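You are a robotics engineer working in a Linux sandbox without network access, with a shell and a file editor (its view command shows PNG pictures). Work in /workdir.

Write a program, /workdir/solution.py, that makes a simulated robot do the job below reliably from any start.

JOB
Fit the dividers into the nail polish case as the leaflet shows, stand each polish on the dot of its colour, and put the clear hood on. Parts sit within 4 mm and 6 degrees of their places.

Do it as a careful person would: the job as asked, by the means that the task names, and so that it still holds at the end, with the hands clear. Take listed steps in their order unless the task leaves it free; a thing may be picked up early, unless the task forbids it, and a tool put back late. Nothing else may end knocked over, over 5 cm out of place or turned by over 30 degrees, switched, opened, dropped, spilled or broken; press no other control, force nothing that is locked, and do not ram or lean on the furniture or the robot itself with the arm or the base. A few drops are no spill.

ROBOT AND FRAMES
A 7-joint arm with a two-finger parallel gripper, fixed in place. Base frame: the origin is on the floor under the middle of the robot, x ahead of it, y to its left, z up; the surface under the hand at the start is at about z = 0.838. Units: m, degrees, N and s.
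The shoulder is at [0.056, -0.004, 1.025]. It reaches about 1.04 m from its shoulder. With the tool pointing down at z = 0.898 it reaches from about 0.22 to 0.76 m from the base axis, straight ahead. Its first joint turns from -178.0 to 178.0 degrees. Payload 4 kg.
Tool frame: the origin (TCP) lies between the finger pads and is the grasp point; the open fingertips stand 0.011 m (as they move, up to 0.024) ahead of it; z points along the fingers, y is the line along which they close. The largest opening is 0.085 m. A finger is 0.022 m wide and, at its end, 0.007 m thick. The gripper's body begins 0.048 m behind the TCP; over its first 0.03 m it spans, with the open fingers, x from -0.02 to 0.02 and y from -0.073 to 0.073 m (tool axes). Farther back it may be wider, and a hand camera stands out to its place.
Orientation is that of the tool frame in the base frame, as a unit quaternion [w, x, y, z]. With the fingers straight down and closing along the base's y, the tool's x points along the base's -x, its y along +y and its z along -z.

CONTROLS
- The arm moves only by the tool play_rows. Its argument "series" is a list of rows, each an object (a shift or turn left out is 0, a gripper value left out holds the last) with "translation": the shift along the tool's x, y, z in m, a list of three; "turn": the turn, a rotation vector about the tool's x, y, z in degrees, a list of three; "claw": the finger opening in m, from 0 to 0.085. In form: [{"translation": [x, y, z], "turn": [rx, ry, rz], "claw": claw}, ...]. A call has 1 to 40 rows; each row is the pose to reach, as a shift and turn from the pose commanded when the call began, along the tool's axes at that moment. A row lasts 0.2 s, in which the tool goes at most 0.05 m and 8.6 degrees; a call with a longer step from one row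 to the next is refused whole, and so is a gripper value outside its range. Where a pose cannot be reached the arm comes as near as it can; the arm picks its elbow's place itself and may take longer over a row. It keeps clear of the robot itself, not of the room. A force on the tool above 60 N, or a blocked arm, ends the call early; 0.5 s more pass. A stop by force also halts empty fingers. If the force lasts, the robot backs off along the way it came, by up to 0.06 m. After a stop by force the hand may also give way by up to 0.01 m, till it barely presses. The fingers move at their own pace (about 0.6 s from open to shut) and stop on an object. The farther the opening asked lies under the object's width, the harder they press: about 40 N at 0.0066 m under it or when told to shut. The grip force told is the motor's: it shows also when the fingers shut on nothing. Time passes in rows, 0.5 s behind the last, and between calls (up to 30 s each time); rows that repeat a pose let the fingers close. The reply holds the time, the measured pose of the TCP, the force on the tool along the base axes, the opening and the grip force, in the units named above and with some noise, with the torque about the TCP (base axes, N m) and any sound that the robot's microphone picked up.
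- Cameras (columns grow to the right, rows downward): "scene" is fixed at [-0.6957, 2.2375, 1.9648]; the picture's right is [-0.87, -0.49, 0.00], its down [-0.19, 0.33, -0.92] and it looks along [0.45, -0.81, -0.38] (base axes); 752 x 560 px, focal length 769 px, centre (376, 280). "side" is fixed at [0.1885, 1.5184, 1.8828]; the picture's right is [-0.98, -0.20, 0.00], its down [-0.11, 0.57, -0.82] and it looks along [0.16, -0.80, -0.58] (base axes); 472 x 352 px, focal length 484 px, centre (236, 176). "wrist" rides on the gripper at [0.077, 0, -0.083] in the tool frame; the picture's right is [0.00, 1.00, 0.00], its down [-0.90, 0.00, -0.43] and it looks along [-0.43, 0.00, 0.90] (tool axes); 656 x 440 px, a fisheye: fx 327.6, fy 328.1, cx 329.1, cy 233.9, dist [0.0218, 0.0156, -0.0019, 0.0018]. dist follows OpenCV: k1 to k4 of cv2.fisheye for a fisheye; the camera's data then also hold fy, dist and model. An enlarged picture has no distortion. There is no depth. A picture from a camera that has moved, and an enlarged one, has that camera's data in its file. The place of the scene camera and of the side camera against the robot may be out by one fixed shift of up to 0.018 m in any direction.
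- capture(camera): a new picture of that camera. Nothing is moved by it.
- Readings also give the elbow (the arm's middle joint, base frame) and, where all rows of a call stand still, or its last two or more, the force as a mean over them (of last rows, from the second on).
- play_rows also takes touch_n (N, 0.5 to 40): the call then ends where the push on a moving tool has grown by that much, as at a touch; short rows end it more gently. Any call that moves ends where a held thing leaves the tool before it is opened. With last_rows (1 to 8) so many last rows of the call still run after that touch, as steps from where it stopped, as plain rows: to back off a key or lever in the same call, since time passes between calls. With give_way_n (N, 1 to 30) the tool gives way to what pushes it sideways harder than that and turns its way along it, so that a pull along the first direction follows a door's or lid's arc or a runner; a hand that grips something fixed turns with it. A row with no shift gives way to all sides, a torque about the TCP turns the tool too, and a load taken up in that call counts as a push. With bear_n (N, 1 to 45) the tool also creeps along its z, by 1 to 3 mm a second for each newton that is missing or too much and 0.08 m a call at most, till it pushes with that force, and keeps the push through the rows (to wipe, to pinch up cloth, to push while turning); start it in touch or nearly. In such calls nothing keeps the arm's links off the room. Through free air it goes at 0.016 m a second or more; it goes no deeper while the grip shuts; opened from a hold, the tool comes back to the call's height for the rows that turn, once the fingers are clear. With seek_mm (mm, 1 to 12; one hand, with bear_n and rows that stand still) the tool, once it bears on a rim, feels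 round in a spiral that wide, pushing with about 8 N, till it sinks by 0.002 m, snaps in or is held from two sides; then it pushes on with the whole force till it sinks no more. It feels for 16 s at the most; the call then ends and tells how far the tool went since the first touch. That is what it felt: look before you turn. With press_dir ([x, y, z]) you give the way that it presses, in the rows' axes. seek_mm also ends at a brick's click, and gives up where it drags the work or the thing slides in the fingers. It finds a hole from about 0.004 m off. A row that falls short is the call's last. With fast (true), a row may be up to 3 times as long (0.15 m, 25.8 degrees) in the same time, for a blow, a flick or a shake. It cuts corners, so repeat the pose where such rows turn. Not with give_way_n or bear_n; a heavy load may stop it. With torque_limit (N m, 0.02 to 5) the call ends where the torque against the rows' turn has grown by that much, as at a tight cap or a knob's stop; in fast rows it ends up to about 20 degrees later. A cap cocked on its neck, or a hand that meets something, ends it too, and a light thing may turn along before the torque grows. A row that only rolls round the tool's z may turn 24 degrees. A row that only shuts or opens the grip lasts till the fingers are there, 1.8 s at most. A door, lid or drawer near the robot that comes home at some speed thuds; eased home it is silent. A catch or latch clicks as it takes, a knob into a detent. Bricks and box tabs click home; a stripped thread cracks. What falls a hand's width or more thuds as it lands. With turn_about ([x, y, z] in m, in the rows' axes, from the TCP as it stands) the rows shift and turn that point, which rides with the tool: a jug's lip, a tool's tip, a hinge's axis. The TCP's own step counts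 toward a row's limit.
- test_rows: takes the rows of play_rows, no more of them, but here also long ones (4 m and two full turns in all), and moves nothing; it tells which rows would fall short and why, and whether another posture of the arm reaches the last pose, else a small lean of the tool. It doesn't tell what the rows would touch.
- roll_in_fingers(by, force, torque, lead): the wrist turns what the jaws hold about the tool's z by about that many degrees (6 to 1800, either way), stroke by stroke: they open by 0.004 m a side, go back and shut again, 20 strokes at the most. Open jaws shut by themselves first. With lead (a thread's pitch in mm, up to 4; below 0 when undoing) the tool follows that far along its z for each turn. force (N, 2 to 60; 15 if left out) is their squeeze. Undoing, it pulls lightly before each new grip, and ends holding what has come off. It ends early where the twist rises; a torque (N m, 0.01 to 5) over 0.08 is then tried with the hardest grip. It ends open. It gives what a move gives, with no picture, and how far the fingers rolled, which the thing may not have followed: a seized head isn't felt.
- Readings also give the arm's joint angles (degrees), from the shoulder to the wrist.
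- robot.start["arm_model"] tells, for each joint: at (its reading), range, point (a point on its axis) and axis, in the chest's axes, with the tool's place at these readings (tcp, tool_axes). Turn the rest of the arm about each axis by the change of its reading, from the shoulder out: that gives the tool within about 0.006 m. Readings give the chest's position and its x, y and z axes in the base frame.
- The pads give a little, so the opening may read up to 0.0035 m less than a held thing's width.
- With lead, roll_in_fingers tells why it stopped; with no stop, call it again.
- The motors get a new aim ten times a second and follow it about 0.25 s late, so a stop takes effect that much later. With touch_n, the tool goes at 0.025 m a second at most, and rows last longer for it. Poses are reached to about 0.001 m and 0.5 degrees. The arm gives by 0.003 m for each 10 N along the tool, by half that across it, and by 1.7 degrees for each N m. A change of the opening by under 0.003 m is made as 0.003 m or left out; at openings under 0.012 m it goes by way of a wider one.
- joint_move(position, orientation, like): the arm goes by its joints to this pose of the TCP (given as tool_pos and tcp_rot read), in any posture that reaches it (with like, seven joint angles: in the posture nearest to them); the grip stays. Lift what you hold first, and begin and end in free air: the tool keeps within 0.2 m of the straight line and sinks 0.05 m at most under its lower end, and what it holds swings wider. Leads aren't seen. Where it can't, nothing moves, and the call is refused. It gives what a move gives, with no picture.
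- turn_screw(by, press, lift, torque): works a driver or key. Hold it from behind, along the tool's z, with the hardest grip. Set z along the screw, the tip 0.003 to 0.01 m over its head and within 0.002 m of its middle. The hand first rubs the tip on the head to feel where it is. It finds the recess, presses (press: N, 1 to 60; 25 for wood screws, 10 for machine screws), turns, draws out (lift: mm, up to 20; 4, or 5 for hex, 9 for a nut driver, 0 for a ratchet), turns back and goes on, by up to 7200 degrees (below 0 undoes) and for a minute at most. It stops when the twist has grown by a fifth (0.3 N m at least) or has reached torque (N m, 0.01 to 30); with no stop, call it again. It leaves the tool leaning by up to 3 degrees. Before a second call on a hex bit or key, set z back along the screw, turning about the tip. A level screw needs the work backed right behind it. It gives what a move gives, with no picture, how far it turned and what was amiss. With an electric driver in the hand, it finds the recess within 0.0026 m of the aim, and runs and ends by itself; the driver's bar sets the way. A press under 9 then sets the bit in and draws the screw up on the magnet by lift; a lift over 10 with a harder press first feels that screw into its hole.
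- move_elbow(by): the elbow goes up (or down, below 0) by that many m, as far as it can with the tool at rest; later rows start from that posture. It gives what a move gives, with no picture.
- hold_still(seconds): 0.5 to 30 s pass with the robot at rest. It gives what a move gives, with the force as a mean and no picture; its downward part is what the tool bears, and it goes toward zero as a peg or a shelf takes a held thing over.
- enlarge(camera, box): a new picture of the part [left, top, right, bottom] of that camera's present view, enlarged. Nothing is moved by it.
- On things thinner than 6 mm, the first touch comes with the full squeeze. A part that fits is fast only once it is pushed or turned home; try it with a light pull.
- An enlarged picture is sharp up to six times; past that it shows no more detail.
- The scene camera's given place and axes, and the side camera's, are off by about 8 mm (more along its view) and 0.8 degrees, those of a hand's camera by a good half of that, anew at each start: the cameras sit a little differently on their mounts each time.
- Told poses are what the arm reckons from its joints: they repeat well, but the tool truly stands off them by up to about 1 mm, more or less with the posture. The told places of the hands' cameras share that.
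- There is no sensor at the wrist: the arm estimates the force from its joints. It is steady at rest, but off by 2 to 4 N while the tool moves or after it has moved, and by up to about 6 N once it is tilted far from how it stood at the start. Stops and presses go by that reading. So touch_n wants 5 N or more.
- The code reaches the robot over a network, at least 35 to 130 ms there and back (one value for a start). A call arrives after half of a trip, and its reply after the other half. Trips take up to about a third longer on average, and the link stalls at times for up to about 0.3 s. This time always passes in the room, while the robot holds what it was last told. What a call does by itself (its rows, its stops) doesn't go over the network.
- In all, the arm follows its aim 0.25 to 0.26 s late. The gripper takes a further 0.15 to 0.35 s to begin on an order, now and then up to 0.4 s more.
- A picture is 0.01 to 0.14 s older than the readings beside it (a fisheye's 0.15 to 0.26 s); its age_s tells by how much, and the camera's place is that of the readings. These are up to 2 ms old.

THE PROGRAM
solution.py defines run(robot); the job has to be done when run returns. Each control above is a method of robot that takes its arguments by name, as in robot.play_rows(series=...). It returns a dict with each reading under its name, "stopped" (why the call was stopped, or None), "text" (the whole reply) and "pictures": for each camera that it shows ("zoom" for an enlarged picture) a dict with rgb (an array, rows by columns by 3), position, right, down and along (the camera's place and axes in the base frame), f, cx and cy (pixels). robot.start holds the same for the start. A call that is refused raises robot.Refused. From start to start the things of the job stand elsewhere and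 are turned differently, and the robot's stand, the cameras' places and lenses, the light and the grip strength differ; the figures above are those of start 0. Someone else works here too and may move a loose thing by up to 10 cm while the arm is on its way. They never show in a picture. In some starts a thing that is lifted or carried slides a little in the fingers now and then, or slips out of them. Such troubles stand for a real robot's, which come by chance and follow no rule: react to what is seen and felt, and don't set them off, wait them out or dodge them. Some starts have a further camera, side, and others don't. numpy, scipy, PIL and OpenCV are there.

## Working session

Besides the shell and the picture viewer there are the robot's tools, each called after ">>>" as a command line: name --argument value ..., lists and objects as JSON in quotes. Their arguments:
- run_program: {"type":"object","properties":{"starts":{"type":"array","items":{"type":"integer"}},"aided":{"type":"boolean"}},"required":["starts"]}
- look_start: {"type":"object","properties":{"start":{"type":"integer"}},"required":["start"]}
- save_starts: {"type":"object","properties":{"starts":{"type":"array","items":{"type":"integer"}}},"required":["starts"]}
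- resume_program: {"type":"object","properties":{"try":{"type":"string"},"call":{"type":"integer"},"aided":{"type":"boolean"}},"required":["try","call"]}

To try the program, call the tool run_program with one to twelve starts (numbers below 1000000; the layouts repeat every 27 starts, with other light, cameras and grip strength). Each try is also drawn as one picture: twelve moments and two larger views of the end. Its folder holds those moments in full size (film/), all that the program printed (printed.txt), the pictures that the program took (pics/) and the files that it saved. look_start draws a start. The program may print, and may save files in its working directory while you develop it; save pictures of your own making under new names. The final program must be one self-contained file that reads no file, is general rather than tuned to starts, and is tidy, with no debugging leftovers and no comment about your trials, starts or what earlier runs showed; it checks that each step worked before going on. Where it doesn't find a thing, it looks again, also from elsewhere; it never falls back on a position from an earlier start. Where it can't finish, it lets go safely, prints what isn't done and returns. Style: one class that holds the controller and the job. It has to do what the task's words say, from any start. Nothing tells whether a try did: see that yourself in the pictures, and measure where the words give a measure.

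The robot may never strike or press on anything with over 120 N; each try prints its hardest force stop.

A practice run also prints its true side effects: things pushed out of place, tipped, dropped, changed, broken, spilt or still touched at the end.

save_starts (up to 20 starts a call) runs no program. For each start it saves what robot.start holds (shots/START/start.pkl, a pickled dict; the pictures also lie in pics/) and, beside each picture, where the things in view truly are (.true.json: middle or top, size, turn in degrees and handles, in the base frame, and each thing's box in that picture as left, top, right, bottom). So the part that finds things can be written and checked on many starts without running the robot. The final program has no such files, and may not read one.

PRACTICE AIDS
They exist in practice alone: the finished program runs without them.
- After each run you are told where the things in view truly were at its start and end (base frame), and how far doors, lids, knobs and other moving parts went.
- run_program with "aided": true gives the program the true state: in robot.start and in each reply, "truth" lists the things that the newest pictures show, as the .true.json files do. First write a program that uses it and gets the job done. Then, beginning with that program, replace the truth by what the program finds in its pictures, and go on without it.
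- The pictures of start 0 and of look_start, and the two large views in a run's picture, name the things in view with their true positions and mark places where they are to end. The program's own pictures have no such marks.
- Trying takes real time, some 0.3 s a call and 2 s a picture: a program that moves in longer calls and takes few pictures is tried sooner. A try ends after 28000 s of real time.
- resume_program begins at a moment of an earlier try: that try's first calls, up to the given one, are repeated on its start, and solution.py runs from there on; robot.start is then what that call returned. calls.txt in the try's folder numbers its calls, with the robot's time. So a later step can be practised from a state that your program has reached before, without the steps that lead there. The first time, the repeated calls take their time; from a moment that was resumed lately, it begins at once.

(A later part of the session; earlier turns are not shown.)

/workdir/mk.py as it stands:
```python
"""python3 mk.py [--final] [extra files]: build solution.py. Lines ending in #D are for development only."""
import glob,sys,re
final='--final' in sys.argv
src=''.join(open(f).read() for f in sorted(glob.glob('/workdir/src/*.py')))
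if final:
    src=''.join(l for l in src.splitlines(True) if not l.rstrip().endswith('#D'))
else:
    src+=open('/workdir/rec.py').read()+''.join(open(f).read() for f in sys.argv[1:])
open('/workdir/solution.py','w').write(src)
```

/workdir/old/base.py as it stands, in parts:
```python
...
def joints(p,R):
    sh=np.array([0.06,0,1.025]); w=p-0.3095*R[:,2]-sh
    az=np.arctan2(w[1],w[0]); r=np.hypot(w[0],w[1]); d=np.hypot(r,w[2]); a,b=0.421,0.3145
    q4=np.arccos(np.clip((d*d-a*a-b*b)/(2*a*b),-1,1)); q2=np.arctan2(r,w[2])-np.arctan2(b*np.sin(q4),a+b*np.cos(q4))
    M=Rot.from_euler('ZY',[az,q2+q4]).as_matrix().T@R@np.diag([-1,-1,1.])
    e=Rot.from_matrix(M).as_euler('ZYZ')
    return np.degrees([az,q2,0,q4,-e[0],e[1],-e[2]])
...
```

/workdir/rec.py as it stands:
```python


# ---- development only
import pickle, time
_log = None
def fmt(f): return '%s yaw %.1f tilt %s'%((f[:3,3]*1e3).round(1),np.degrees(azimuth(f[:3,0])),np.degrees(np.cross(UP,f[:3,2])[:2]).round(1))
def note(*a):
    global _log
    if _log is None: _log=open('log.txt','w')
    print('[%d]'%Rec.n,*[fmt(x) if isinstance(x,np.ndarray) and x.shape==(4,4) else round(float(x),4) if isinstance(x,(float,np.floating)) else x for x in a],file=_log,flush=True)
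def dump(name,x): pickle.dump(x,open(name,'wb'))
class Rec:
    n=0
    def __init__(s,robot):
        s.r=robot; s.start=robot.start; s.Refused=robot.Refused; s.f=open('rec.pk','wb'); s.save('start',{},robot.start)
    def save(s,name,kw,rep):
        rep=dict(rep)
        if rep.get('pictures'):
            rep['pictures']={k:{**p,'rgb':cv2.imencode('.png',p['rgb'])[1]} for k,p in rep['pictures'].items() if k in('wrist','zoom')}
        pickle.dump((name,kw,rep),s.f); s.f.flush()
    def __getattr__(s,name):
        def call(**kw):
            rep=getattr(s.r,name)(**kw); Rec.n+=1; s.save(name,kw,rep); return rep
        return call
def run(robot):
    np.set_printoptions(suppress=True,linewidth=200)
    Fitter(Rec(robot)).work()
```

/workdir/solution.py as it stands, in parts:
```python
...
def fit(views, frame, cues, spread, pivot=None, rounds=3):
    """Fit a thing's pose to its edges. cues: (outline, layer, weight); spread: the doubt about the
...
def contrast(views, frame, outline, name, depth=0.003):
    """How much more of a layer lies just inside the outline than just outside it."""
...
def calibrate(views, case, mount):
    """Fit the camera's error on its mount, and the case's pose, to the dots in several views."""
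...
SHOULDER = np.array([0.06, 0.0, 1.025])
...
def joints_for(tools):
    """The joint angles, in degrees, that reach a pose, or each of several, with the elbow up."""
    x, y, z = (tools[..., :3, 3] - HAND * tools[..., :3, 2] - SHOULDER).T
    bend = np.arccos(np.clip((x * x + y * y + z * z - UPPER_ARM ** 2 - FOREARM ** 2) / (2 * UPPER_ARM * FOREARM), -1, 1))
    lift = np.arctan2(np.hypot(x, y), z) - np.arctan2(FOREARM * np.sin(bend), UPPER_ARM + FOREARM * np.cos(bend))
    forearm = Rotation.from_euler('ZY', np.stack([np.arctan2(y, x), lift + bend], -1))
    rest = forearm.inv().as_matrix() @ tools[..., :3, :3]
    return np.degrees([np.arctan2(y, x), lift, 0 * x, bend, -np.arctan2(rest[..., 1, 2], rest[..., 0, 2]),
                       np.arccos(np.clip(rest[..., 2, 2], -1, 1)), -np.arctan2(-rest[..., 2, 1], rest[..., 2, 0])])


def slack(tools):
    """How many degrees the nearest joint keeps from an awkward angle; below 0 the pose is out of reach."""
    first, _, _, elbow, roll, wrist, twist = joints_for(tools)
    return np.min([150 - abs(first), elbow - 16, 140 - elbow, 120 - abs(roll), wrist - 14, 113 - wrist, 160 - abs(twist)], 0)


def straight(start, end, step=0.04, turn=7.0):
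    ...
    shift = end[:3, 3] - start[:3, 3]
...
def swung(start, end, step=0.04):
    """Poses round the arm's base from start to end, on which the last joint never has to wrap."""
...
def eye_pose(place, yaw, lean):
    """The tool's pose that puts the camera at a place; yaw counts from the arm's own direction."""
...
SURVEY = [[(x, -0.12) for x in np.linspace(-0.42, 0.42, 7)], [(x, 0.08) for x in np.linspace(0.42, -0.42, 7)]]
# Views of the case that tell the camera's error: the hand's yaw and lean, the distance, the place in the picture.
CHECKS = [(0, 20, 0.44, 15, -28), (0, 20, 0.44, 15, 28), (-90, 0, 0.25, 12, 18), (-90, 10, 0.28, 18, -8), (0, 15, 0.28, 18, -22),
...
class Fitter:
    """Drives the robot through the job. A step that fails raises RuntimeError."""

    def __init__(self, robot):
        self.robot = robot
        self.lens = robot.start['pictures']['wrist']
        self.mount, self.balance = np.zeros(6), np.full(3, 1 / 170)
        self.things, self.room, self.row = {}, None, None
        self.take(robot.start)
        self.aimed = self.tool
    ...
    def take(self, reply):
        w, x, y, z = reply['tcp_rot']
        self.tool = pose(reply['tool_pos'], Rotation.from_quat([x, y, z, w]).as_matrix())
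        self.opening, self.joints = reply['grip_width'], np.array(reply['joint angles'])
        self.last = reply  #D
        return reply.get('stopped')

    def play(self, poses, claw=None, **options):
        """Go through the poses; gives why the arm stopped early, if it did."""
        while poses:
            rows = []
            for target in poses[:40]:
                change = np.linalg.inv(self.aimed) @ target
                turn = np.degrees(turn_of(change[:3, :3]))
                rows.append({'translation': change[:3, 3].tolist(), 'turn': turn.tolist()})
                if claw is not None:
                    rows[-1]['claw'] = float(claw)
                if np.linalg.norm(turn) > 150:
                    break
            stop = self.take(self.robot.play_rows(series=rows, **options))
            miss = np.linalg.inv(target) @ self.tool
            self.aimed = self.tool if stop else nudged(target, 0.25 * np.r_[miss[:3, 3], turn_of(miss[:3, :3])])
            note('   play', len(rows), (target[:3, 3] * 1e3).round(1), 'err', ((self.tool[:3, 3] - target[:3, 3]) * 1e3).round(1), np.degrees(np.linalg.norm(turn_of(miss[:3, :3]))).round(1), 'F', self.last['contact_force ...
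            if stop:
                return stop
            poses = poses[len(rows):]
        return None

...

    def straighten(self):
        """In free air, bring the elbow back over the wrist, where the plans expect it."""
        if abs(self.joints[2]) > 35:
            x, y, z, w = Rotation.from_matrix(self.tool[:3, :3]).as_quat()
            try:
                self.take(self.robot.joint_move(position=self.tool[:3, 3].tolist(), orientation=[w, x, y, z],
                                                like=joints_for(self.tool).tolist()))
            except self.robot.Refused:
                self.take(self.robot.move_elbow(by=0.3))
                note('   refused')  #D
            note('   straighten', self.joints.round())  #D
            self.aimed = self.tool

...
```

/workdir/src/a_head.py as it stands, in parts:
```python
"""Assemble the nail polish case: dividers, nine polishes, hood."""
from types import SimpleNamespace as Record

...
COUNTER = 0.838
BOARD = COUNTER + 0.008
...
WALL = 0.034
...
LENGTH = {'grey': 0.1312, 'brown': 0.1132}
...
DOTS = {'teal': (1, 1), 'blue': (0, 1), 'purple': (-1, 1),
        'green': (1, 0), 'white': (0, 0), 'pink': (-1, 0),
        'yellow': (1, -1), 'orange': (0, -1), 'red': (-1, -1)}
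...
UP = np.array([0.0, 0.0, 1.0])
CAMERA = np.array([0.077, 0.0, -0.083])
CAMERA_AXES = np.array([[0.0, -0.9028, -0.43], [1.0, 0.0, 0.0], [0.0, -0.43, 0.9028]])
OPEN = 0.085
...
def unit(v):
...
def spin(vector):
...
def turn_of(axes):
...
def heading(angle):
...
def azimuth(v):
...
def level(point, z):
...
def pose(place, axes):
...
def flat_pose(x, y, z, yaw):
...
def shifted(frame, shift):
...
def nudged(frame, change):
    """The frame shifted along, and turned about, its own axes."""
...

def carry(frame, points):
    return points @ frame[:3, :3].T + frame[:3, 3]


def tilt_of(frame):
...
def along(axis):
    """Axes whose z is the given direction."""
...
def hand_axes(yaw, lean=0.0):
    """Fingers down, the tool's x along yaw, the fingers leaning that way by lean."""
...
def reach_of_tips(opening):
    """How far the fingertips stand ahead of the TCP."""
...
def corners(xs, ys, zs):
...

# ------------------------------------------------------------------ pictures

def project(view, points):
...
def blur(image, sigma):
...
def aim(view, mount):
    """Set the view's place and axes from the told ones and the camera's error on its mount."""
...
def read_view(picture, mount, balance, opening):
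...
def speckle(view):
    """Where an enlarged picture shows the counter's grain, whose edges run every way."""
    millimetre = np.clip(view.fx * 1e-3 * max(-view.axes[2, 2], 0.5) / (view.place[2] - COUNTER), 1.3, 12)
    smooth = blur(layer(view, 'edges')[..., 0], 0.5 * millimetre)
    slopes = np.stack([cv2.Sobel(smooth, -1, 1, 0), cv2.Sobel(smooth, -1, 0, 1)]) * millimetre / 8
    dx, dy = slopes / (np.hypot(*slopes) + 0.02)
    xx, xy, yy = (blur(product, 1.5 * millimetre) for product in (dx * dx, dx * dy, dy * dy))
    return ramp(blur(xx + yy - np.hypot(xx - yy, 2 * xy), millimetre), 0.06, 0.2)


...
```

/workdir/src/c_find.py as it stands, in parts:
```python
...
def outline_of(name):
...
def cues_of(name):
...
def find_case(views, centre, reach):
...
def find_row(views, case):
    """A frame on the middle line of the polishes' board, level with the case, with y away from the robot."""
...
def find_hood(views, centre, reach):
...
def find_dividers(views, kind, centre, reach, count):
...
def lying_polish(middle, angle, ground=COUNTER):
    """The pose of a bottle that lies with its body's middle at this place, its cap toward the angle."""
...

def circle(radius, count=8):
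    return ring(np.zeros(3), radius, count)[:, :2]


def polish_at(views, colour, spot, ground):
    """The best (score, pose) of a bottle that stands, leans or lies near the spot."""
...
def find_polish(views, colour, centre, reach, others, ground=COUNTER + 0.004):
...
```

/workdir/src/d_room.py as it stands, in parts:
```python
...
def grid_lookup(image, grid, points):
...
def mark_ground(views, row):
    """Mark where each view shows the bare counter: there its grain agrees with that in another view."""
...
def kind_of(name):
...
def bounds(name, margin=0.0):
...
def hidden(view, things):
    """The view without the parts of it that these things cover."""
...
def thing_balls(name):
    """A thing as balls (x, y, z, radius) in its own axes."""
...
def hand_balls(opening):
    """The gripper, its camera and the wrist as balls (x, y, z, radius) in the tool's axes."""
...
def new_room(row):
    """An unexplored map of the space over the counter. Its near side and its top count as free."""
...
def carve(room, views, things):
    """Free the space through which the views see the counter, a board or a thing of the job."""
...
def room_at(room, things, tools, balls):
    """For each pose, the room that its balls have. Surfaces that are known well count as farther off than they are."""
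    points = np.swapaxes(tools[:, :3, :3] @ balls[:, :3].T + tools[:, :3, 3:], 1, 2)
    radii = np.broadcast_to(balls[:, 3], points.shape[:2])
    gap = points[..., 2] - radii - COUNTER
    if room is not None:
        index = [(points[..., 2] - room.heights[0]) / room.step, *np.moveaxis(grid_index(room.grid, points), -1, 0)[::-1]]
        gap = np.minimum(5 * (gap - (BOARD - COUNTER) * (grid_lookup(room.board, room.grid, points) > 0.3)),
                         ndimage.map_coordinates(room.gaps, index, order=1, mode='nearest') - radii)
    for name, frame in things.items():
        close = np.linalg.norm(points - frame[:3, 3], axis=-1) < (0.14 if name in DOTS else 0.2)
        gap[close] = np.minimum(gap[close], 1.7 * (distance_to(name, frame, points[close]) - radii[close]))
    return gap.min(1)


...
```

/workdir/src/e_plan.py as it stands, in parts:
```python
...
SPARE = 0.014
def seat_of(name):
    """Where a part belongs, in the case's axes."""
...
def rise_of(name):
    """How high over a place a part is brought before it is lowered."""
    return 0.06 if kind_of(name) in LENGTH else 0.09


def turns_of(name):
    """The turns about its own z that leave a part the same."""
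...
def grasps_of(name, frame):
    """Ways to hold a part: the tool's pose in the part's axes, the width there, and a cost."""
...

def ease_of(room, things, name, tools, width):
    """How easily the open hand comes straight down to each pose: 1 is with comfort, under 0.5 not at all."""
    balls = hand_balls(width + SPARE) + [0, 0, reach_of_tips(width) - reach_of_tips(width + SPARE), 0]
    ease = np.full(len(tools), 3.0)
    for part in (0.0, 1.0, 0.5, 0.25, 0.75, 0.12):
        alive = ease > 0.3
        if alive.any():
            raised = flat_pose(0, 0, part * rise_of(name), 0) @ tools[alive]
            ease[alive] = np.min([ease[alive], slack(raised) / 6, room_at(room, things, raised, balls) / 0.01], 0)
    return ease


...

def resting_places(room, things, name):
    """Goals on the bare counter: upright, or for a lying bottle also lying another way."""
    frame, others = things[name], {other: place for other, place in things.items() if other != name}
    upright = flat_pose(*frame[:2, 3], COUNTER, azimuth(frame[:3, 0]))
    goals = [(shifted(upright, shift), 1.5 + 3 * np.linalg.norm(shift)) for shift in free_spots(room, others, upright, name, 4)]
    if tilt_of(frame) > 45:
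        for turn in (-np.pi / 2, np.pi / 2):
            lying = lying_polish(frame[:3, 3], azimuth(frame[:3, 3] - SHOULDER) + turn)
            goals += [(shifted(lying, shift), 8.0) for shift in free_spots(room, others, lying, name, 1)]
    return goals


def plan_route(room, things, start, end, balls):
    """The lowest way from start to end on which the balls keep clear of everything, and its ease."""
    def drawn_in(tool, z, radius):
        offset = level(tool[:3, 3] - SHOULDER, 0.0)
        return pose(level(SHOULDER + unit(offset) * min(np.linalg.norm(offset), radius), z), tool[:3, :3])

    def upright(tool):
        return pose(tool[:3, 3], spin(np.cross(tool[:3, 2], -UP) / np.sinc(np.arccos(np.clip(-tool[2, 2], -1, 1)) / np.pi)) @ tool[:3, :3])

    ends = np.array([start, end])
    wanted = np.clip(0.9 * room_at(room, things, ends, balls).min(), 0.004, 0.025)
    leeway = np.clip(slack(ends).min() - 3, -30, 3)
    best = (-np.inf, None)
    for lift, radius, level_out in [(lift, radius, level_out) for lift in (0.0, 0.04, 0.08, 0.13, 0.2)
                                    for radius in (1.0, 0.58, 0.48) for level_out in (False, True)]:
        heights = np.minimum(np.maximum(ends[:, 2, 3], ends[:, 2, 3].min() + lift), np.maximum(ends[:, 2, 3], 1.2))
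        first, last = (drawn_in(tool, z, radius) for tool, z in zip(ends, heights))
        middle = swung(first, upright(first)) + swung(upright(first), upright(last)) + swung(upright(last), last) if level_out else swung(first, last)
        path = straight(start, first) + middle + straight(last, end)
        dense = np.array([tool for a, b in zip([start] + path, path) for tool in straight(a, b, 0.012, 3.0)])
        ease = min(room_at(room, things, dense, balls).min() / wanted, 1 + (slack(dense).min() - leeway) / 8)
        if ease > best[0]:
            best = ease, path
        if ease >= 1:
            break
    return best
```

```bash
cd /workdir && python3 - <<'EOF'
def sub(f,a,b):
    s=open(f).read(); assert s.count(a)==1,(f,a,s.count(a)); open(f,'w').write(s.replace(a,b))
f='src/e_plan.py'
s=open(f).read()
a=s.index('def ease_of'); b=s.index('def resting_places')
s=s[:a]+'''def ease_of(room, things, name, frame, tools, width):
    """How easily the open hand comes straight down to each pose on a part: 1 is with comfort, under 0.5 not at all."""
    balls = hand_balls(width + SPARE) + [0, 0, reach_of_tips(width) - reach_of_tips(width + SPARE), 0]
    others = {other: place for other, place in things.items() if other != name}
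    ease = np.full(len(tools), 3.0)
    for part in (0.0, 1.0, 0.5, 0.25, 0.75, 0.12):
        alive = ease > 0.3
        if alive.any():
            raised = flat_pose(0, 0, part * rise_of(name), 0) @ tools[alive]
            ease[alive] = np.min([ease[alive], slack(raised) / 6, room_at(room, others, raised, balls) / 0.01,
                                  3.0 * (room_at(None, {name: frame}, raised, balls) > 0.007)], 0)
    return ease


def best_turns(room, things, name, frame, grasps):
    """For each grasp of a part at this pose: the best merit, its ease, and the turn of the part that gives it."""
    turns, found = turns_of(name), []
    for grasp in grasps:
        tools = frame @ turns @ grasp.tool
        ease = ease_of(room, things, name, frame, tools, grasp.width)
        awkward = (np.degrees(np.arccos(np.clip(-tools[:, 2, 2], -1, 1))) / 35) ** 1.5 + (joints_for(tools)[6] / 130) ** 2
        merit = 10 * np.minimum(ease, 1) + np.minimum(ease, 2) - awkward
        k = np.argmax(merit)
        found.append(Record(grasp=grasp, merit=merit[k], ease=ease[k], turn=turns[k]))
    return [option for option in found if option.ease > 0.5]


def plan_move(room, things, name, goals):
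    """The best way to take a part to one of the goals, given as (pose, cost), or None."""
    picks = {id(pick.grasp): pick for pick in best_turns(room, things, name, things[name], grasps_of(name, things[name]))}
    plans = []
    for goal, cost in goals:
        for put in best_turns(room, things, name, goal, [pick.grasp for pick in picks.values()]):
            pick = picks[id(put.grasp)]
            plans.append(Record(name=name, grasp=put.grasp, pick=pick.turn, put=put.turn, goal=goal, ease=min(pick.ease, put.ease),
                                merit=pick.merit + put.merit - cost - put.grasp.cost))
    return max(plans, key=lambda plan: plan.merit, default=None)


'''+s[b:]
s=s.replace("return 0.06 if kind_of(name) in LENGTH else 0.09","return 0.075 if kind_of(name) in LENGTH else 0.09")
a=s.index('def plan_route')
s=s[:a]+'''def plan_route(room, things, start, end, balls):
    """The lowest way from start to end on which the balls keep clear of everything, and its ease."""
    def drawn_in(tool, z, radius):
        offset = level(tool[:3, 3] - SHOULDER, 0.0)
        return pose(level(SHOULDER + unit(offset) * min(np.linalg.norm(offset), radius), z), tool[:3, :3])

    def upright(tool):
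        turn = np.arccos(np.clip(-tool[2, 2], -1, 1)) * unit(np.cross(tool[:3, 2], -UP))
        return pose(tool[:3, 3], spin(turn) @ tool[:3, :3])

    ends = np.array([start, end])
    room_at_ends, leeway = room_at(room, things, ends, balls) - 0.002, min(slack(ends).min() - 3, 3)
    routes = []
    for lift, radius, levelled in product((0.0, 0.03, 0.06, 0.11, 0.18), (1.0, 0.58, 0.48), (False, True)):
        heights = np.maximum(ends[:, 2, 3], min(ends[:, 2, 3].min() + lift, 1.18))
        first, last = (drawn_in(tool, z, radius) for tool, z in zip(ends, heights))
        stops = [first, upright(first), upright(last), last] if levelled else [first, last]
        path = straight(start, first) + [tool for a, b in zip(stops, stops[1:]) for tool in [a] + swung(a, b)]
        path += [last] + straight(last, end)
        dense = np.array([tool for a, b in zip([start] + path, path) for tool in straight(a, b, 0.012, 3.0)])
        wanted = np.minimum(0.035, np.min(room_at_ends + 0.25 * np.linalg.norm(dense[:, None, :3, 3] - ends[:, :3, 3], axis=-1), 1))
        ease = 1 + min(np.min((room_at(room, things, dense, balls) - wanted) / np.maximum(wanted, 0.01)),
                       (slack(dense).min() - leeway) / 8)
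        routes.append((min(ease, 1) - 0.01 * len(routes), path))
        if ease >= 0.95:
            break
    return max(routes, key=lambda route: route[0])
'''
open(f,'w').write(s)
sub('src/a_head.py',"from types import","from itertools import product\nfrom types import")
sub('src/a_head.py',"(blur(product, 1.5 * millimetre) for product in (dx * dx, dx * dy, dy * dy))","(blur(square, 1.5 * millimetre) for square in (dx * dx, dx * dy, dy * dy))")
sub('src/c_find.py','''def circle(radius''','''def settled(frame):
    """A bottle's pose made exact where it nearly stands, or nearly lies, on the counter or a board."""
    middle = frame[:3, 3] + 0.016 * frame[:3, 2]
    for ground in (COUNTER, BOARD):
        if tilt_of(frame) < 6 and abs(frame[2, 3] - ground) < 0.004:
            return flat_pose(*(middle + 0.02 * frame[:3, 2])[:2], ground, 0.0)
        if abs(tilt_of(frame) - 90) < 7 and abs(middle[2] - 0.0147 - ground) < 0.004:
            return lying_polish(middle, azimuth(frame[:3, 2]), ground)
    return pose(frame[:3, 3], along(frame[:3, 2]))


def doubt_about(name, frame):
    """How far a resting part may be from its known pose, in mm and degrees along and about its own axes."""
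    if name not in DOTS:
        return [3, 3, 0.3, 0.1, 0.1, 2] if name == 'hood' else [2, 2, 0.05, 1, 0.05, 1.5]
    if tilt_of(frame) < 1:
        return [3, 3, 0.05, 0.01, 0.01, 0.01]
    return [3, 0.3, 4, 0.3, 5, 0.01] if abs(tilt_of(frame) - 90) < 0.1 else [2, 2, 2, 4, 4, 0.01]


def circle(radius''')
EOF
cat > src/f_robot.py <<'EOF'


# ------------------------------------------------------------------ the controller and the job

STEPS = ['grey 1', 'grey 2', 'brown 1', 'brown 2', *DOTS, 'hood']
EYE_HEIGHT = 1.27
# Where the camera goes for a survey: along the row, and away from the robot.
SURVEY = [[(x, -0.13) for x in np.linspace(-0.42, 0.42, 7)], [(x, 0.07) for x in np.linspace(0.42, -0.42, 7)]]
# Views of the case that tell the camera's error: the hand's yaw and lean, the distance, the place in the picture.
CHECKS = [(0, 20, 0.44, 15, -28), (0, 20, 0.44, 15, 28), (-90, 0, 0.25, 12, 18), (-90, 10, 0.28, 18, -8),
          (0, 15, 0.28, 18, -22), (0, 15, 0.26, 14, 22), (90, 10, 0.28, 18, 8), (90, 0, 0.25, 12, -18)]
# Shifts in mm along the case's axes, and turns in degrees, that are tried when a part doesn't go in.
FEELERS = [(0, 0, 0), (0, 0, 0), (1.5, 0, 0), (-1.5, 0, 0), (0, 1.5, 0), (0, -1.5, 0), (0, 0, 1.3), (0, 0, -1.3)]


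class Fitter:
    """Drives the robot through the job. A step that fails raises RuntimeError."""

    def __init__(self, robot):
        self.robot = robot
        self.lens = robot.start['pictures']['wrist']
        self.mount, self.balance = np.zeros(6), np.full(3, 1 / 170)
        self.things, self.seated, self.held = {}, {}, None
        self.row = self.room = None
        self.take(robot.start)
        self.aimed = self.tool

    # -------------------------------------------------------------- moving

    def take(self, reply):
        w, x, y, z = reply['tcp_rot']
        self.tool = pose(reply['tool_pos'], Rotation.from_quat([x, y, z, w]).as_matrix())
        self.opening, self.joints = reply['grip_width'], np.array(reply['joint angles'])
        self.last = reply  #D
        return reply.get('stopped')

    def play(self, poses, claw=None, **options):
        """Go through the poses; gives why the arm stopped early, if it did."""
        while poses:
            rows = []
            for target in poses[:40]:
                change = np.linalg.inv(self.aimed) @ target
                turn = np.degrees(turn_of(change[:3, :3]))
                rows.append({'translation': change[:3, 3].tolist(), 'turn': turn.tolist()})
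                if claw is not None:
                    rows[-1]['claw'] = float(claw)
                if np.linalg.norm(turn) > 150:
                    break
            stop = self.take(self.robot.play_rows(series=rows, **options))
            miss = change_between(target, self.tool)
            near = np.linalg.norm(miss[:3]) < 0.006 and np.linalg.norm(miss[3:]) < np.radians(3)
            self.aimed = nudged(target, 0.25 * miss) if near and not stop else self.tool
            note('   play', len(rows), (target[:3, 3] * 1e3).round(1), 'err', ((self.tool[:3, 3] - target[:3, 3]) * 1e3).round(1), np.degrees(np.linalg.norm(miss[3:])).round(1), 'F', self.last['contact_force'], 'w', self.opening, self.last['grip_force'], 'q', self.joints.round().astype(int), stop or '', self.last.get('sound', ''))  #D
            if stop or not near:
                return stop or 'the arm fell short'
            poses = poses[len(rows):]
        return None

    def move(self, poses, claw=None, **options):
        stop = self.play(poses + poses[-1:], claw, **options)
        if stop:
            raise RuntimeError(stop)

    def glide(self, target, step=0.02, claw=None, **options):
        self.move(straight(self.aimed, target, step), claw, **options)

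    def set_fingers(self, opening):
        self.play([self.aimed] * 3, max(opening, 0.0))

    def travel(self, target, claw=None):
        balls = hand_balls(max(self.opening, claw or 0.0))
        if self.held:
            carried = thing_balls(self.held.name)
            balls = np.vstack([balls, np.column_stack([carry(self.held.frame, carried[:, :3]), carried[:, 3]])])
        ease, path = plan_route(self.room, self.things, self.aimed, target, balls)
        note('  route', ease, len(path))  #D
        if ease < 0.1:
            raise RuntimeError('there is no clear way')
        self.move(path, claw)

    def straighten(self):
        """In free air, bring the elbow back over the wrist, where the plans expect it."""
        if abs(self.joints[2]) > 35:
            x, y, z, w = Rotation.from_matrix(self.tool[:3, :3]).as_quat()
            try:
                self.take(self.robot.joint_move(position=self.tool[:3, 3].tolist(), orientation=[w, x, y, z],
                                                like=joints_for(self.tool).tolist()))
            except self.robot.Refused:
                self.take(self.robot.move_elbow(by=0.3))
                note('   refused')  #D
            note('   straighten', self.joints.round())  #D
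            self.aimed = self.tool

    def rise_over(self, place):
        """Bring the camera to a place high over the counter, if the arm reaches it."""
        tools = [tool for tool in (eye_pose(level(place, EYE_HEIGHT), 0, lean) for lean in range(20, 55, 5)) if slack(tool) > 8]
        if tools:
            self.travel(tools[0], OPEN)
            self.straighten()
        return bool(tools)

    # -------------------------------------------------------------- seeing

    def look(self):
        return read_view(self.robot.capture(camera='wrist')['pictures']['wrist'], self.mount, self.balance, self.opening)

    def zoom(self, points):
        eye, lens = nudged(self.tool @ pose(CAMERA, CAMERA_AXES), self.mount), self.lens
        pixels = project(Record(place=eye[:3, 3], axes=eye[:3, :3], fx=lens['f'], fy=lens['fy'], cx=lens['cx'],
                                cy=lens['cy'], dist=np.array(lens['dist'])), points)
        size = np.array(lens['rgb'].shape[1::-1])
        low = np.clip(pixels.min(0) - 6, 0, size - 60)
        high = np.clip(pixels.max(0) + 6, low + 60, size)
        reply = self.robot.enlarge(camera='wrist', box=[int(v) for v in (*low, *high)])
        return read_view(reply['pictures']['zoom'], self.mount, self.balance, self.opening)

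    def look_for_case(self, place, reach):
        """Look down from a place, set the colours by the pale counter, and give the best (score, pose) of the case."""
        if not self.rise_over(place):
            return 0.0, None, None
        view = self.look()
        colours = view.rgb.reshape(-1, 3)
        view.balance = self.balance = np.float32(1 / np.median(colours[colours.min(1) > 90], 0))
        return *find_case([view], place + 0.1 * unit(place - SHOULDER), reach)[0], view

    def find_work(self):
        """Find the case, and learn from it how the camera sits on the hand."""
        self.glide(pose(level(self.tool[:3, 3], EYE_HEIGHT - 0.09), self.tool[:3, :3]), 0.04, OPEN)
        self.glide(nudged(self.aimed, [0, 0, 0, 0, 0, np.radians(self.joints[6])]))
        for angle in np.radians([0, 45, -45, 90, -90]):
            score, case, _ = self.look_for_case(SHOULDER + 0.42 * heading(angle), 0.35)
            note('case', np.degrees(angle), score, case)  #D
            if score > 0.5:
                break
        else:
            raise RuntimeError('the case is not in sight')
        score, case, overview = self.look_for_case(case[:3, 3] - 0.1 * unit(level(case[:3, 3] - SHOULDER, 0)), 0.15)
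        if score < 0.5:
            raise RuntimeError('the case is not where it was seen')
        views = []
        for yaw, lean, distance, up, side in CHECKS:
            axes = hand_axes(azimuth(case[:3, 3] - SHOULDER) + np.radians(yaw), np.radians(lean))
            ray = axes @ Rotation.from_euler('yx', [up, side], degrees=True).apply(CAMERA_AXES[:, 2])
            tool = pose(case[:3, 3] - distance * ray - axes @ CAMERA, axes)
            if slack(tool) > 3:
                self.move(swung(self.aimed, tool))
                views.append(self.zoom(carry(case, bounds('case'))))
        self.glide(shifted(self.aimed, 0.14 * UP), 0.04)
        found = calibrate(views, case, self.mount)
        if found is None:
            raise RuntimeError('the views of the case disagree')
        self.mount, self.things['case'] = found
        aim(overview, self.mount)
        self.row = find_row([overview], found[1])
        note('mount', (self.mount[:3] * 1e3).round(2), np.degrees(self.mount[3:]).round(2), found[1], 'row', self.row)  #D

    def inspect(self, spot):
        """Enlarged views of a spot from several sides."""
        x, y, _ = carry(np.linalg.inv(self.row), spot)
        eyes = np.clip([[x - 0.09, y - 0.1, 0], [x + 0.09, y - 0.1, 0], [x, y + 0.03, 0]], [-0.5, -0.22, 0], [0.5, 0.07, 0])
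        return [self.zoom(spot + corners((-0.06, 0.06), (-0.06, 0.06), (0, 0.04))) for eye in carry(self.row, eyes) if self.rise_over(eye)]

    def find_bottle(self, views, colour):
        for score, frame in find_polish(views, colour, self.row[:3, 3], 0.6, self.things)[:8]:
            note('candidate', colour, score, frame)  #D
            if score < 0.3 or colour == 'white':
                spot = frame[:3, 3] + 0.02 * frame[:3, 2]
                close = self.inspect(spot)
                score, frame = polish_at(close, colour, spot, COUNTER + 0.004) if close else (0.0, None)
                note('  inspected', score, frame)  #D
            if score > 0.2:
                self.things[colour] = settled(frame)
                return

    def survey(self):
        """Look over the counter: where each part is, and which space is free."""
        views = []
        for eyes in SURVEY:
            views += [self.look() for x, y in eyes if self.rise_over(carry(self.row, np.array([x, y, 0.0])))]
            self.row = find_row(views, self.things['case'])
        mark_ground(views, self.row)
        case = self.things['case']
        score, hood = find_hood(views, case[:3, 3], 0.5)[0]
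        note('hood', score, hood)  #D
        self.things['hood'] = hood
        for kind in LENGTH:
            found = find_dividers(views, kind, (hood[:3, 3] + case[:3, 3]) / 2, 0.15, 4)
            note(kind, [round(score, 2) for score, _ in found])  #D
            for number, frame in enumerate(sorted((frame for _, frame in found[:2]), key=lambda frame: np.linalg.norm(frame[:3, 3] - case[:3, 3]))):
                self.things[f'{kind} {number + 1}'] = frame
        for colour in DOTS:
            self.find_bottle(views, colour)
        self.room = new_room(self.row)
        carve(self.room, views, self.things)
        dump('room.pk', (self.room, self.things, self.row, self.mount, self.balance, Rec.n))  #D

    def find_again(self, name):
        """Measure a resting part from where the hand is now."""
        kind, frame = kind_of(name), self.things[name]
        view = self.zoom(carry(frame, bounds(name, 0.012)))
        fitted, support = fit([view], frame, cues_of(kind), doubt_about(name, frame))
        note('again', name, support, contrast([view], fitted, outline_of(kind), 'tint' if kind == 'hood' else kind), change_text(frame, fitted), fitted)  #D
        if support < 0.3:
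            raise RuntimeError(f'the {name} part is not where it was seen')
        return fitted

    def find_case_again(self):
        frame = self.things['case']
        covers = {name: self.things[name] for name in self.seated}
        if self.held and self.held.name != 'hood':
            covers[self.held.name] = self.tool @ self.held.frame
        view = hidden(self.zoom(carry(frame, bounds('case'))), covers)
        fitted, support = fit([view], frame, cues_of('case'), [1.5, 1.5, 0.01, 0.01, 0.01, 1])
        note('case again', support, change_text(frame, fitted))  #D
        if support < 0.3:
            raise RuntimeError('the case is not where it was seen')
        self.things['case'] = fitted
        self.things.update({name: fitted @ seat for name, seat in self.seated.items()})

    def find_in_hand(self):
        held = self.held
        frame = self.tool @ held.frame
        view = self.zoom(carry(frame, bounds(held.name, 0.008)))
        pivot = nudged(self.tool, [0, 0, reach_of_tips(held.width) - 0.012, 0, 0, 0])
        fitted, support = fit([view], frame, cues_of(kind_of(held.name)), [1.5, 0.3, 2, 0.2, 2.5, 0.3], pivot)
        note('in hand', held.name, support, change_text(pivot, fitted @ np.linalg.inv(frame) @ pivot))  #D

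    # -------------------------------------------------------------- handling

    def pick(self, plan):
        name, width, hold = plan.name, plan.grasp.width, plan.pick @ plan.grasp.tool
        rise = rise_of(name) * UP
        self.travel(shifted(self.things[name] @ hold, rise), width + 0.04)
        frame = self.things[name] = self.find_again(name)
        target = frame @ hold
        if ease_of(self.room, self.things, name, frame, target[None], width)[0] < 0.45:
            return False
        self.glide(shifted(target, 0.8 * rise), 0.01, width + SPARE)
        self.glide(target, 0.005, touch_n=8)
        self.set_fingers(width - 0.008)
        if not max(width - 0.005, 0.002) < self.opening < width + 0.003:
            self.set_fingers(width + SPARE)
            self.glide(shifted(target, rise))
            raise RuntimeError(f'the fingers missed the {name} part')
        slip = change_between(self.tool, target) * [1, 0, 1, 0, 1, 0]
        self.held = Record(name=name, width=width, frame=nudged(np.eye(4), slip) @ np.linalg.inv(plan.grasp.tool))
        del self.things[name]
        self.seated.pop(name, None)
        self.find_in_hand()  #D
        self.glide(shifted(self.aimed, 0.02 * UP), 0.005)
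        self.glide(shifted(target, rise), 0.015)
        self.find_in_hand()
        return True

    def holding_over(self, goal, height):
        return shifted(goal, height * UP) @ np.linalg.inv(self.held.frame)

    def lower(self, goal):
        """Lower the held part toward the goal till it touches; gives how high over it it stopped."""
        stop = self.play(straight(self.aimed, self.holding_over(goal, -0.005), 0.002), touch_n=7)
        height = (self.tool @ self.held.frame)[2, 3] - goal[2, 3]
        note('lowered', height, stop)  #D
        return height

    def let_go(self, frame):
        name, width = self.held.name, self.held.width
        self.set_fingers(width + SPARE)
        self.things[name], self.held = frame, None
        self.glide(shifted(self.aimed, 0.03 * UP), 0.01)
        self.glide(shifted(self.aimed, (rise_of(name) - 0.03) * UP), 0.02, width + 0.04 * (name not in DOTS) + SPARE * (name in DOTS))

    def put_aside(self, plan):
        name, goal = plan.name, plan.goal @ plan.put
        self.travel(self.holding_over(goal, rise_of(name)))
        self.find_in_hand()
        self.glide(self.holding_over(goal, 0.015), 0.005, touch_n=8)
        if self.lower(goal) > 0.008:
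            raise RuntimeError(f'the {name} part does not reach the counter')
        self.let_go(plan.goal)
        self.things[name] = self.find_again(name)

    def put_in(self, plan):
        name, seat = plan.name, seat_of(plan.name)
        self.travel(self.holding_over(self.things['case'] @ seat @ plan.put, rise_of(name)))
        for x, y, turn in FEELERS:
            self.find_case_again()
            self.find_in_hand()
            goal = nudged(self.things['case'] @ seat, [x / 1000, y / 1000, 0, 0, 0, np.radians(turn)]) @ plan.put
            self.glide(self.holding_over(goal, 0.95 * rise_of(name)), 0.01)
            self.glide(self.holding_over(goal, WALL + 0.006), 0.005, touch_n=8)
            if self.lower(goal) < (0.008 if name in DOTS else 0.003):
                break
            self.glide(self.holding_over(goal, rise_of(name)), 0.01)
        else:
            raise RuntimeError(f'the {name} part does not go in')
        self.let_go(self.things['case'] @ seat)
        self.seated[name] = seat
        self.find_case_again()
        self.find_again(name)

    def do_step(self, name):
        for _ in range(5):
            seat = self.things['case'] @ seat_of(name)
            plan = plan_move(self.room, self.things, name, [(seat, 0.0)])
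            if name in DOTS and (plan is None or plan.ease < 1):
                plan = plan_move(self.room, self.things, name, [(seat, 0.0)] + resting_places(self.room, self.things, name))
            if plan is None and kind_of(name) in LENGTH:
                plan = plan_move(self.room, self.things, 'hood', resting_places(self.room, self.things, 'hood'))
            if plan is None:
                raise RuntimeError(f'the hand has no room to take the {name} part')
            note('PLAN', plan.name, 'seat' if plan.goal is seat else plan.goal, plan_text(plan, self.things))  #D
            if self.pick(plan):
                if plan.goal is not seat:
                    self.put_aside(plan)
                else:
                    return self.put_in(plan)
        raise RuntimeError(f'the {name} part could not be fitted')

    def work(self):
        try:
            self.find_work()
            self.survey()
            for name in STEPS:
                self.do_step(name)
        except RuntimeError as trouble:
            print(trouble)
            note('TROUBLE', trouble)  #D
            self.look()
EOF
python3 - <<'EOF'
def sub(f,a,b):
    s=open(f).read(); assert s.count(a)==1,(f,a,s.count(a)); open(f,'w').write(s.replace(a,b))
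sub('/workdir/src/a_head.py','''def carry(frame, points):''','''def change_between(frame, other):
    change = np.linalg.inv(frame) @ other
    return np.concatenate([change[:3, 3], turn_of(change[:3, :3])])


def carry(frame, points):''')
sub('/workdir/rec.py','''def dump(name''','''def change_text(a,b):
    c=change_between(a,b); return 'd%s r%s'%((c[:3]*1e3).round(1),np.degrees(c[3:]).round(1))
def plan_text(p,th):
    t=th[p.name]@p.pick@p.grasp.tool; g=p.goal@p.put@p.grasp.tool
    ti=lambda t:np.degrees(np.arccos(min(1,-t[2,2])))
    return 'm%.1f e%.2f w%d lean %d>%d q7 %d>%d'%(p.merit,p.ease,p.grasp.width*1e3,round(ti(t)),round(ti(g)),joints_for(t)[6],joints_for(g)[6])
def dump(name''')
sub('/workdir/src/d_room.py','''    gap = points[..., 2] - radii - COUNTER
    if room is not None:''','''    gap = 5 * (points[..., 2] - radii - COUNTER)
    if room is not None:''')
sub('/workdir/src/d_room.py',"np.minimum(5 * (gap - (BOARD - COUNTER) * (grid_lookup(room.board, room.grid, points) > 0.3)),","np.minimum(gap - 5 * (BOARD - COUNTER) * (grid_lookup(room.board, room.grid, points) > 0.3),")
EOF
python3 mk.py && python3 -c "import solution" && python3 -m pyflakes solution.py 2>/dev/null | head
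```

```text
(no output)
```

>>> run_program --starts '[0,22]'

```text
start 0: the program ran to its end; ended at 688 s after 397 calls; force stops 0; side effects: none; picture: runs/014_start0/film.png
truly, at the start (base frame, m): nail polish case middle [0.583, -0.1, 0.861], turned -91.0 degrees; long grey divider middle [0.551, -0.233, 0.863], turned -6.0 degrees; short brown divider middle [0.543, -0.309, 0.863], turned -6.0 degrees; long grey divider middle [0.547, -0.271, 0.863], turned -6.0 degrees; short brown divider middle [0.539, -0.346, 0.863], turned -6.0 degrees; blue nail polish middle [0.448, 0.278, 0.852], turned 87.0 degrees; yellow nail polish middle [0.456, 0.219, 0.852], turned 90.0 degrees; pink nail polish middle [0.595, 0.189, 0.882], turned 45.0 degrees; teal nail polish middle [0.531, 0.098, 0.882], turned -63.0 degrees; red nail polish middle [0.45, 0.158, 0.852], turned -86.0 degrees; white nail polish middle [0.674, 0.156, 0.882], turned 102.0 degrees; purple nail polish middle [0.681, 0.077, 0.882], turned 11.0 degrees; orange nail polish middle [0.595, 0.056, 0.882], turned 26.0 degrees; green nail polish middle [0.598, 0.134, 0.882], turned 121.0 degrees; clear hood middle [0.528, -0.446, 0.898], turned -96.0 degrees; divider board middle [0.537, -0.368, 0.848], turned -96.0 degrees
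truly, at the end (base frame, m): nail polish case middle [0.583, -0.1, 0.861], turned -91.0 degrees; long grey divider middle [0.603, -0.1, 0.867], turned -91.0 degrees; short brown divider middle [0.583, -0.122, 0.867], turned -1.0 degrees; long grey divider middle [0.563, -0.1, 0.867], turned -91.0 degrees; short brown divider middle [0.583, -0.077, 0.867], turned -1.0 degrees; blue nail polish middle [0.624, -0.101, 0.886], turned 163.0 degrees; yellow nail polish middle [0.544, -0.146, 0.886], turned -106.0 degrees; pink nail polish middle [0.585, -0.054, 0.886], turned -1.0 degrees; teal nail polish middle [0.623, -0.146, 0.886], turned -94.0 degrees; red nail polish middle [0.545, -0.055, 0.886], turned -68.0 degrees; white nail polish middle [0.585, -0.1, 0.886], turned -48.0 degrees; purple nail polish middle [0.626, -0.055, 0.886], turned 73.0 degrees; orange nail polish middle [0.544, -0.099, 0.886], turned 25.0 degrees; green nail polish middle [0.583, -0.145, 0.886], turned 59.0 degrees; clear hood middle [0.585, -0.1, 0.902], turned -91.0 degrees; straightener jaw middle [0.8, -0.171, 0.886], turned to 8.0 degrees (shut 0.0, open 8.0)
truly, parts that move: wax warmer dial turns from 0 (shut) to 180 (open) degrees: 0 at the start, 0 to 0 on the way, 0 at the end; straightener jaw turns from 0 (shut) to 8 (open) degrees: 8 at the start, 8 to 8 on the way, 8 at the end; steamer nozzle turns from 0 (shut) to 30 (open) degrees: -0 at the start, -0 to -0 on the way, -0 at the end; make-up mirror head turns from 0 (shut) to 25 (open) degrees: 0 at the start, 0 to 0 on the way, 0 at the end; nail drawer slides from 0 (shut) to 360 (open) mm: 0 at the start, 0 to 0 on the way, 0 at the end

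start 22: the program ran to its end; ended at 195 s after 119 calls; force stops 0; side effects: np long is still touched; picture: runs/014_start22/film.png
truly, at the start (base frame, m): nail polish case middle [0.55, -0.15, 0.861], turned -90.0 degrees; long grey divider middle [0.533, -0.285, 0.863], turned 3.0 degrees; short brown divider middle [0.537, -0.361, 0.863], turned 3.0 degrees; long grey divider middle [0.535, -0.323, 0.863], turned 3.0 degrees; short brown divider middle [0.54, -0.399, 0.863], turned 3.0 degrees; blue nail polish middle [0.47, 0.101, 0.882], turned 129.0 degrees; yellow nail polish middle [0.461, 0.234, 0.882], turned -151.0 degrees; pink nail polish middle [0.542, 0.068, 0.882], turned -151.0 degrees; teal nail polish middle [0.473, 0.039, 0.882], turned -87.0 degrees; red nail polish middle [0.607, 0.016, 0.882], turned -110.0 degrees; white nail polish middle [0.516, 0.17, 0.882], turned -46.0 degrees; purple nail polish middle [0.596, 0.144, 0.882], turned 153.0 degrees; orange nail polish middle [0.551, -0.033, 0.882], turned 107.0 degrees; green nail polish middle [0.607, 0.209, 0.882], turned -166.0 degrees; clear hood middle [0.545, -0.499, 0.898], turned -87.0 degrees; divider board middle [0.541, -0.421, 0.848], turned -87.0 degrees
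truly, at the end (base frame, m): nail polish case middle [0.548, -0.149, 0.861], turned -91.0 degrees; long grey divider middle [0.567, -0.148, 0.938], turned -92.0 degrees; short brown divider middle [0.537, -0.361, 0.863], turned 3.0 degrees; long grey divider middle [0.535, -0.323, 0.863], turned 3.0 degrees; short brown divider middle [0.54, -0.399, 0.863], turned 3.0 degrees; blue nail polish middle [0.47, 0.101, 0.882], turned 129.0 degrees; yellow nail polish middle [0.461, 0.234, 0.882], turned -151.0 degrees; pink nail polish middle [0.542, 0.068, 0.882], turned -151.0 degrees; teal nail polish middle [0.473, 0.039, 0.882], turned -87.0 degrees; red nail polish middle [0.607, 0.016, 0.882], turned -110.0 degrees; white nail polish middle [0.516, 0.17, 0.882], turned -46.0 degrees; purple nail polish middle [0.596, 0.144, 0.882], turned 153.0 degrees; orange nail polish middle [0.551, -0.033, 0.882], turned 107.0 degrees; clear hood middle [0.545, -0.499, 0.898], turned -87.0 degrees; straightener jaw middle [0.75, -0.221, 0.886], turned to 8.0 degrees (shut 0.0, open 8.0); hair straightener middle [0.75, -0.225, 0.848], turned -90.0 degrees
truly, parts that move: steamer nozzle turns from 0 (shut) to 30 (open) degrees: -0 at the start, -0 to -0 on the way, -0 at the end; wax warmer dial turns from 0 (shut) to 180 (open) degrees: 0 at the start, 0 to 0 on the way, 0 at the end; straightener jaw turns from 0 (shut) to 8 (open) degrees: 8 at the start, 8 to 8 on the way, 8 at the end; make-up mirror head turns from 0 (shut) to 25 (open) degrees: 0 at the start, 0 to 0 on the way, 0 at the end
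the grey 1 part does not go in
```

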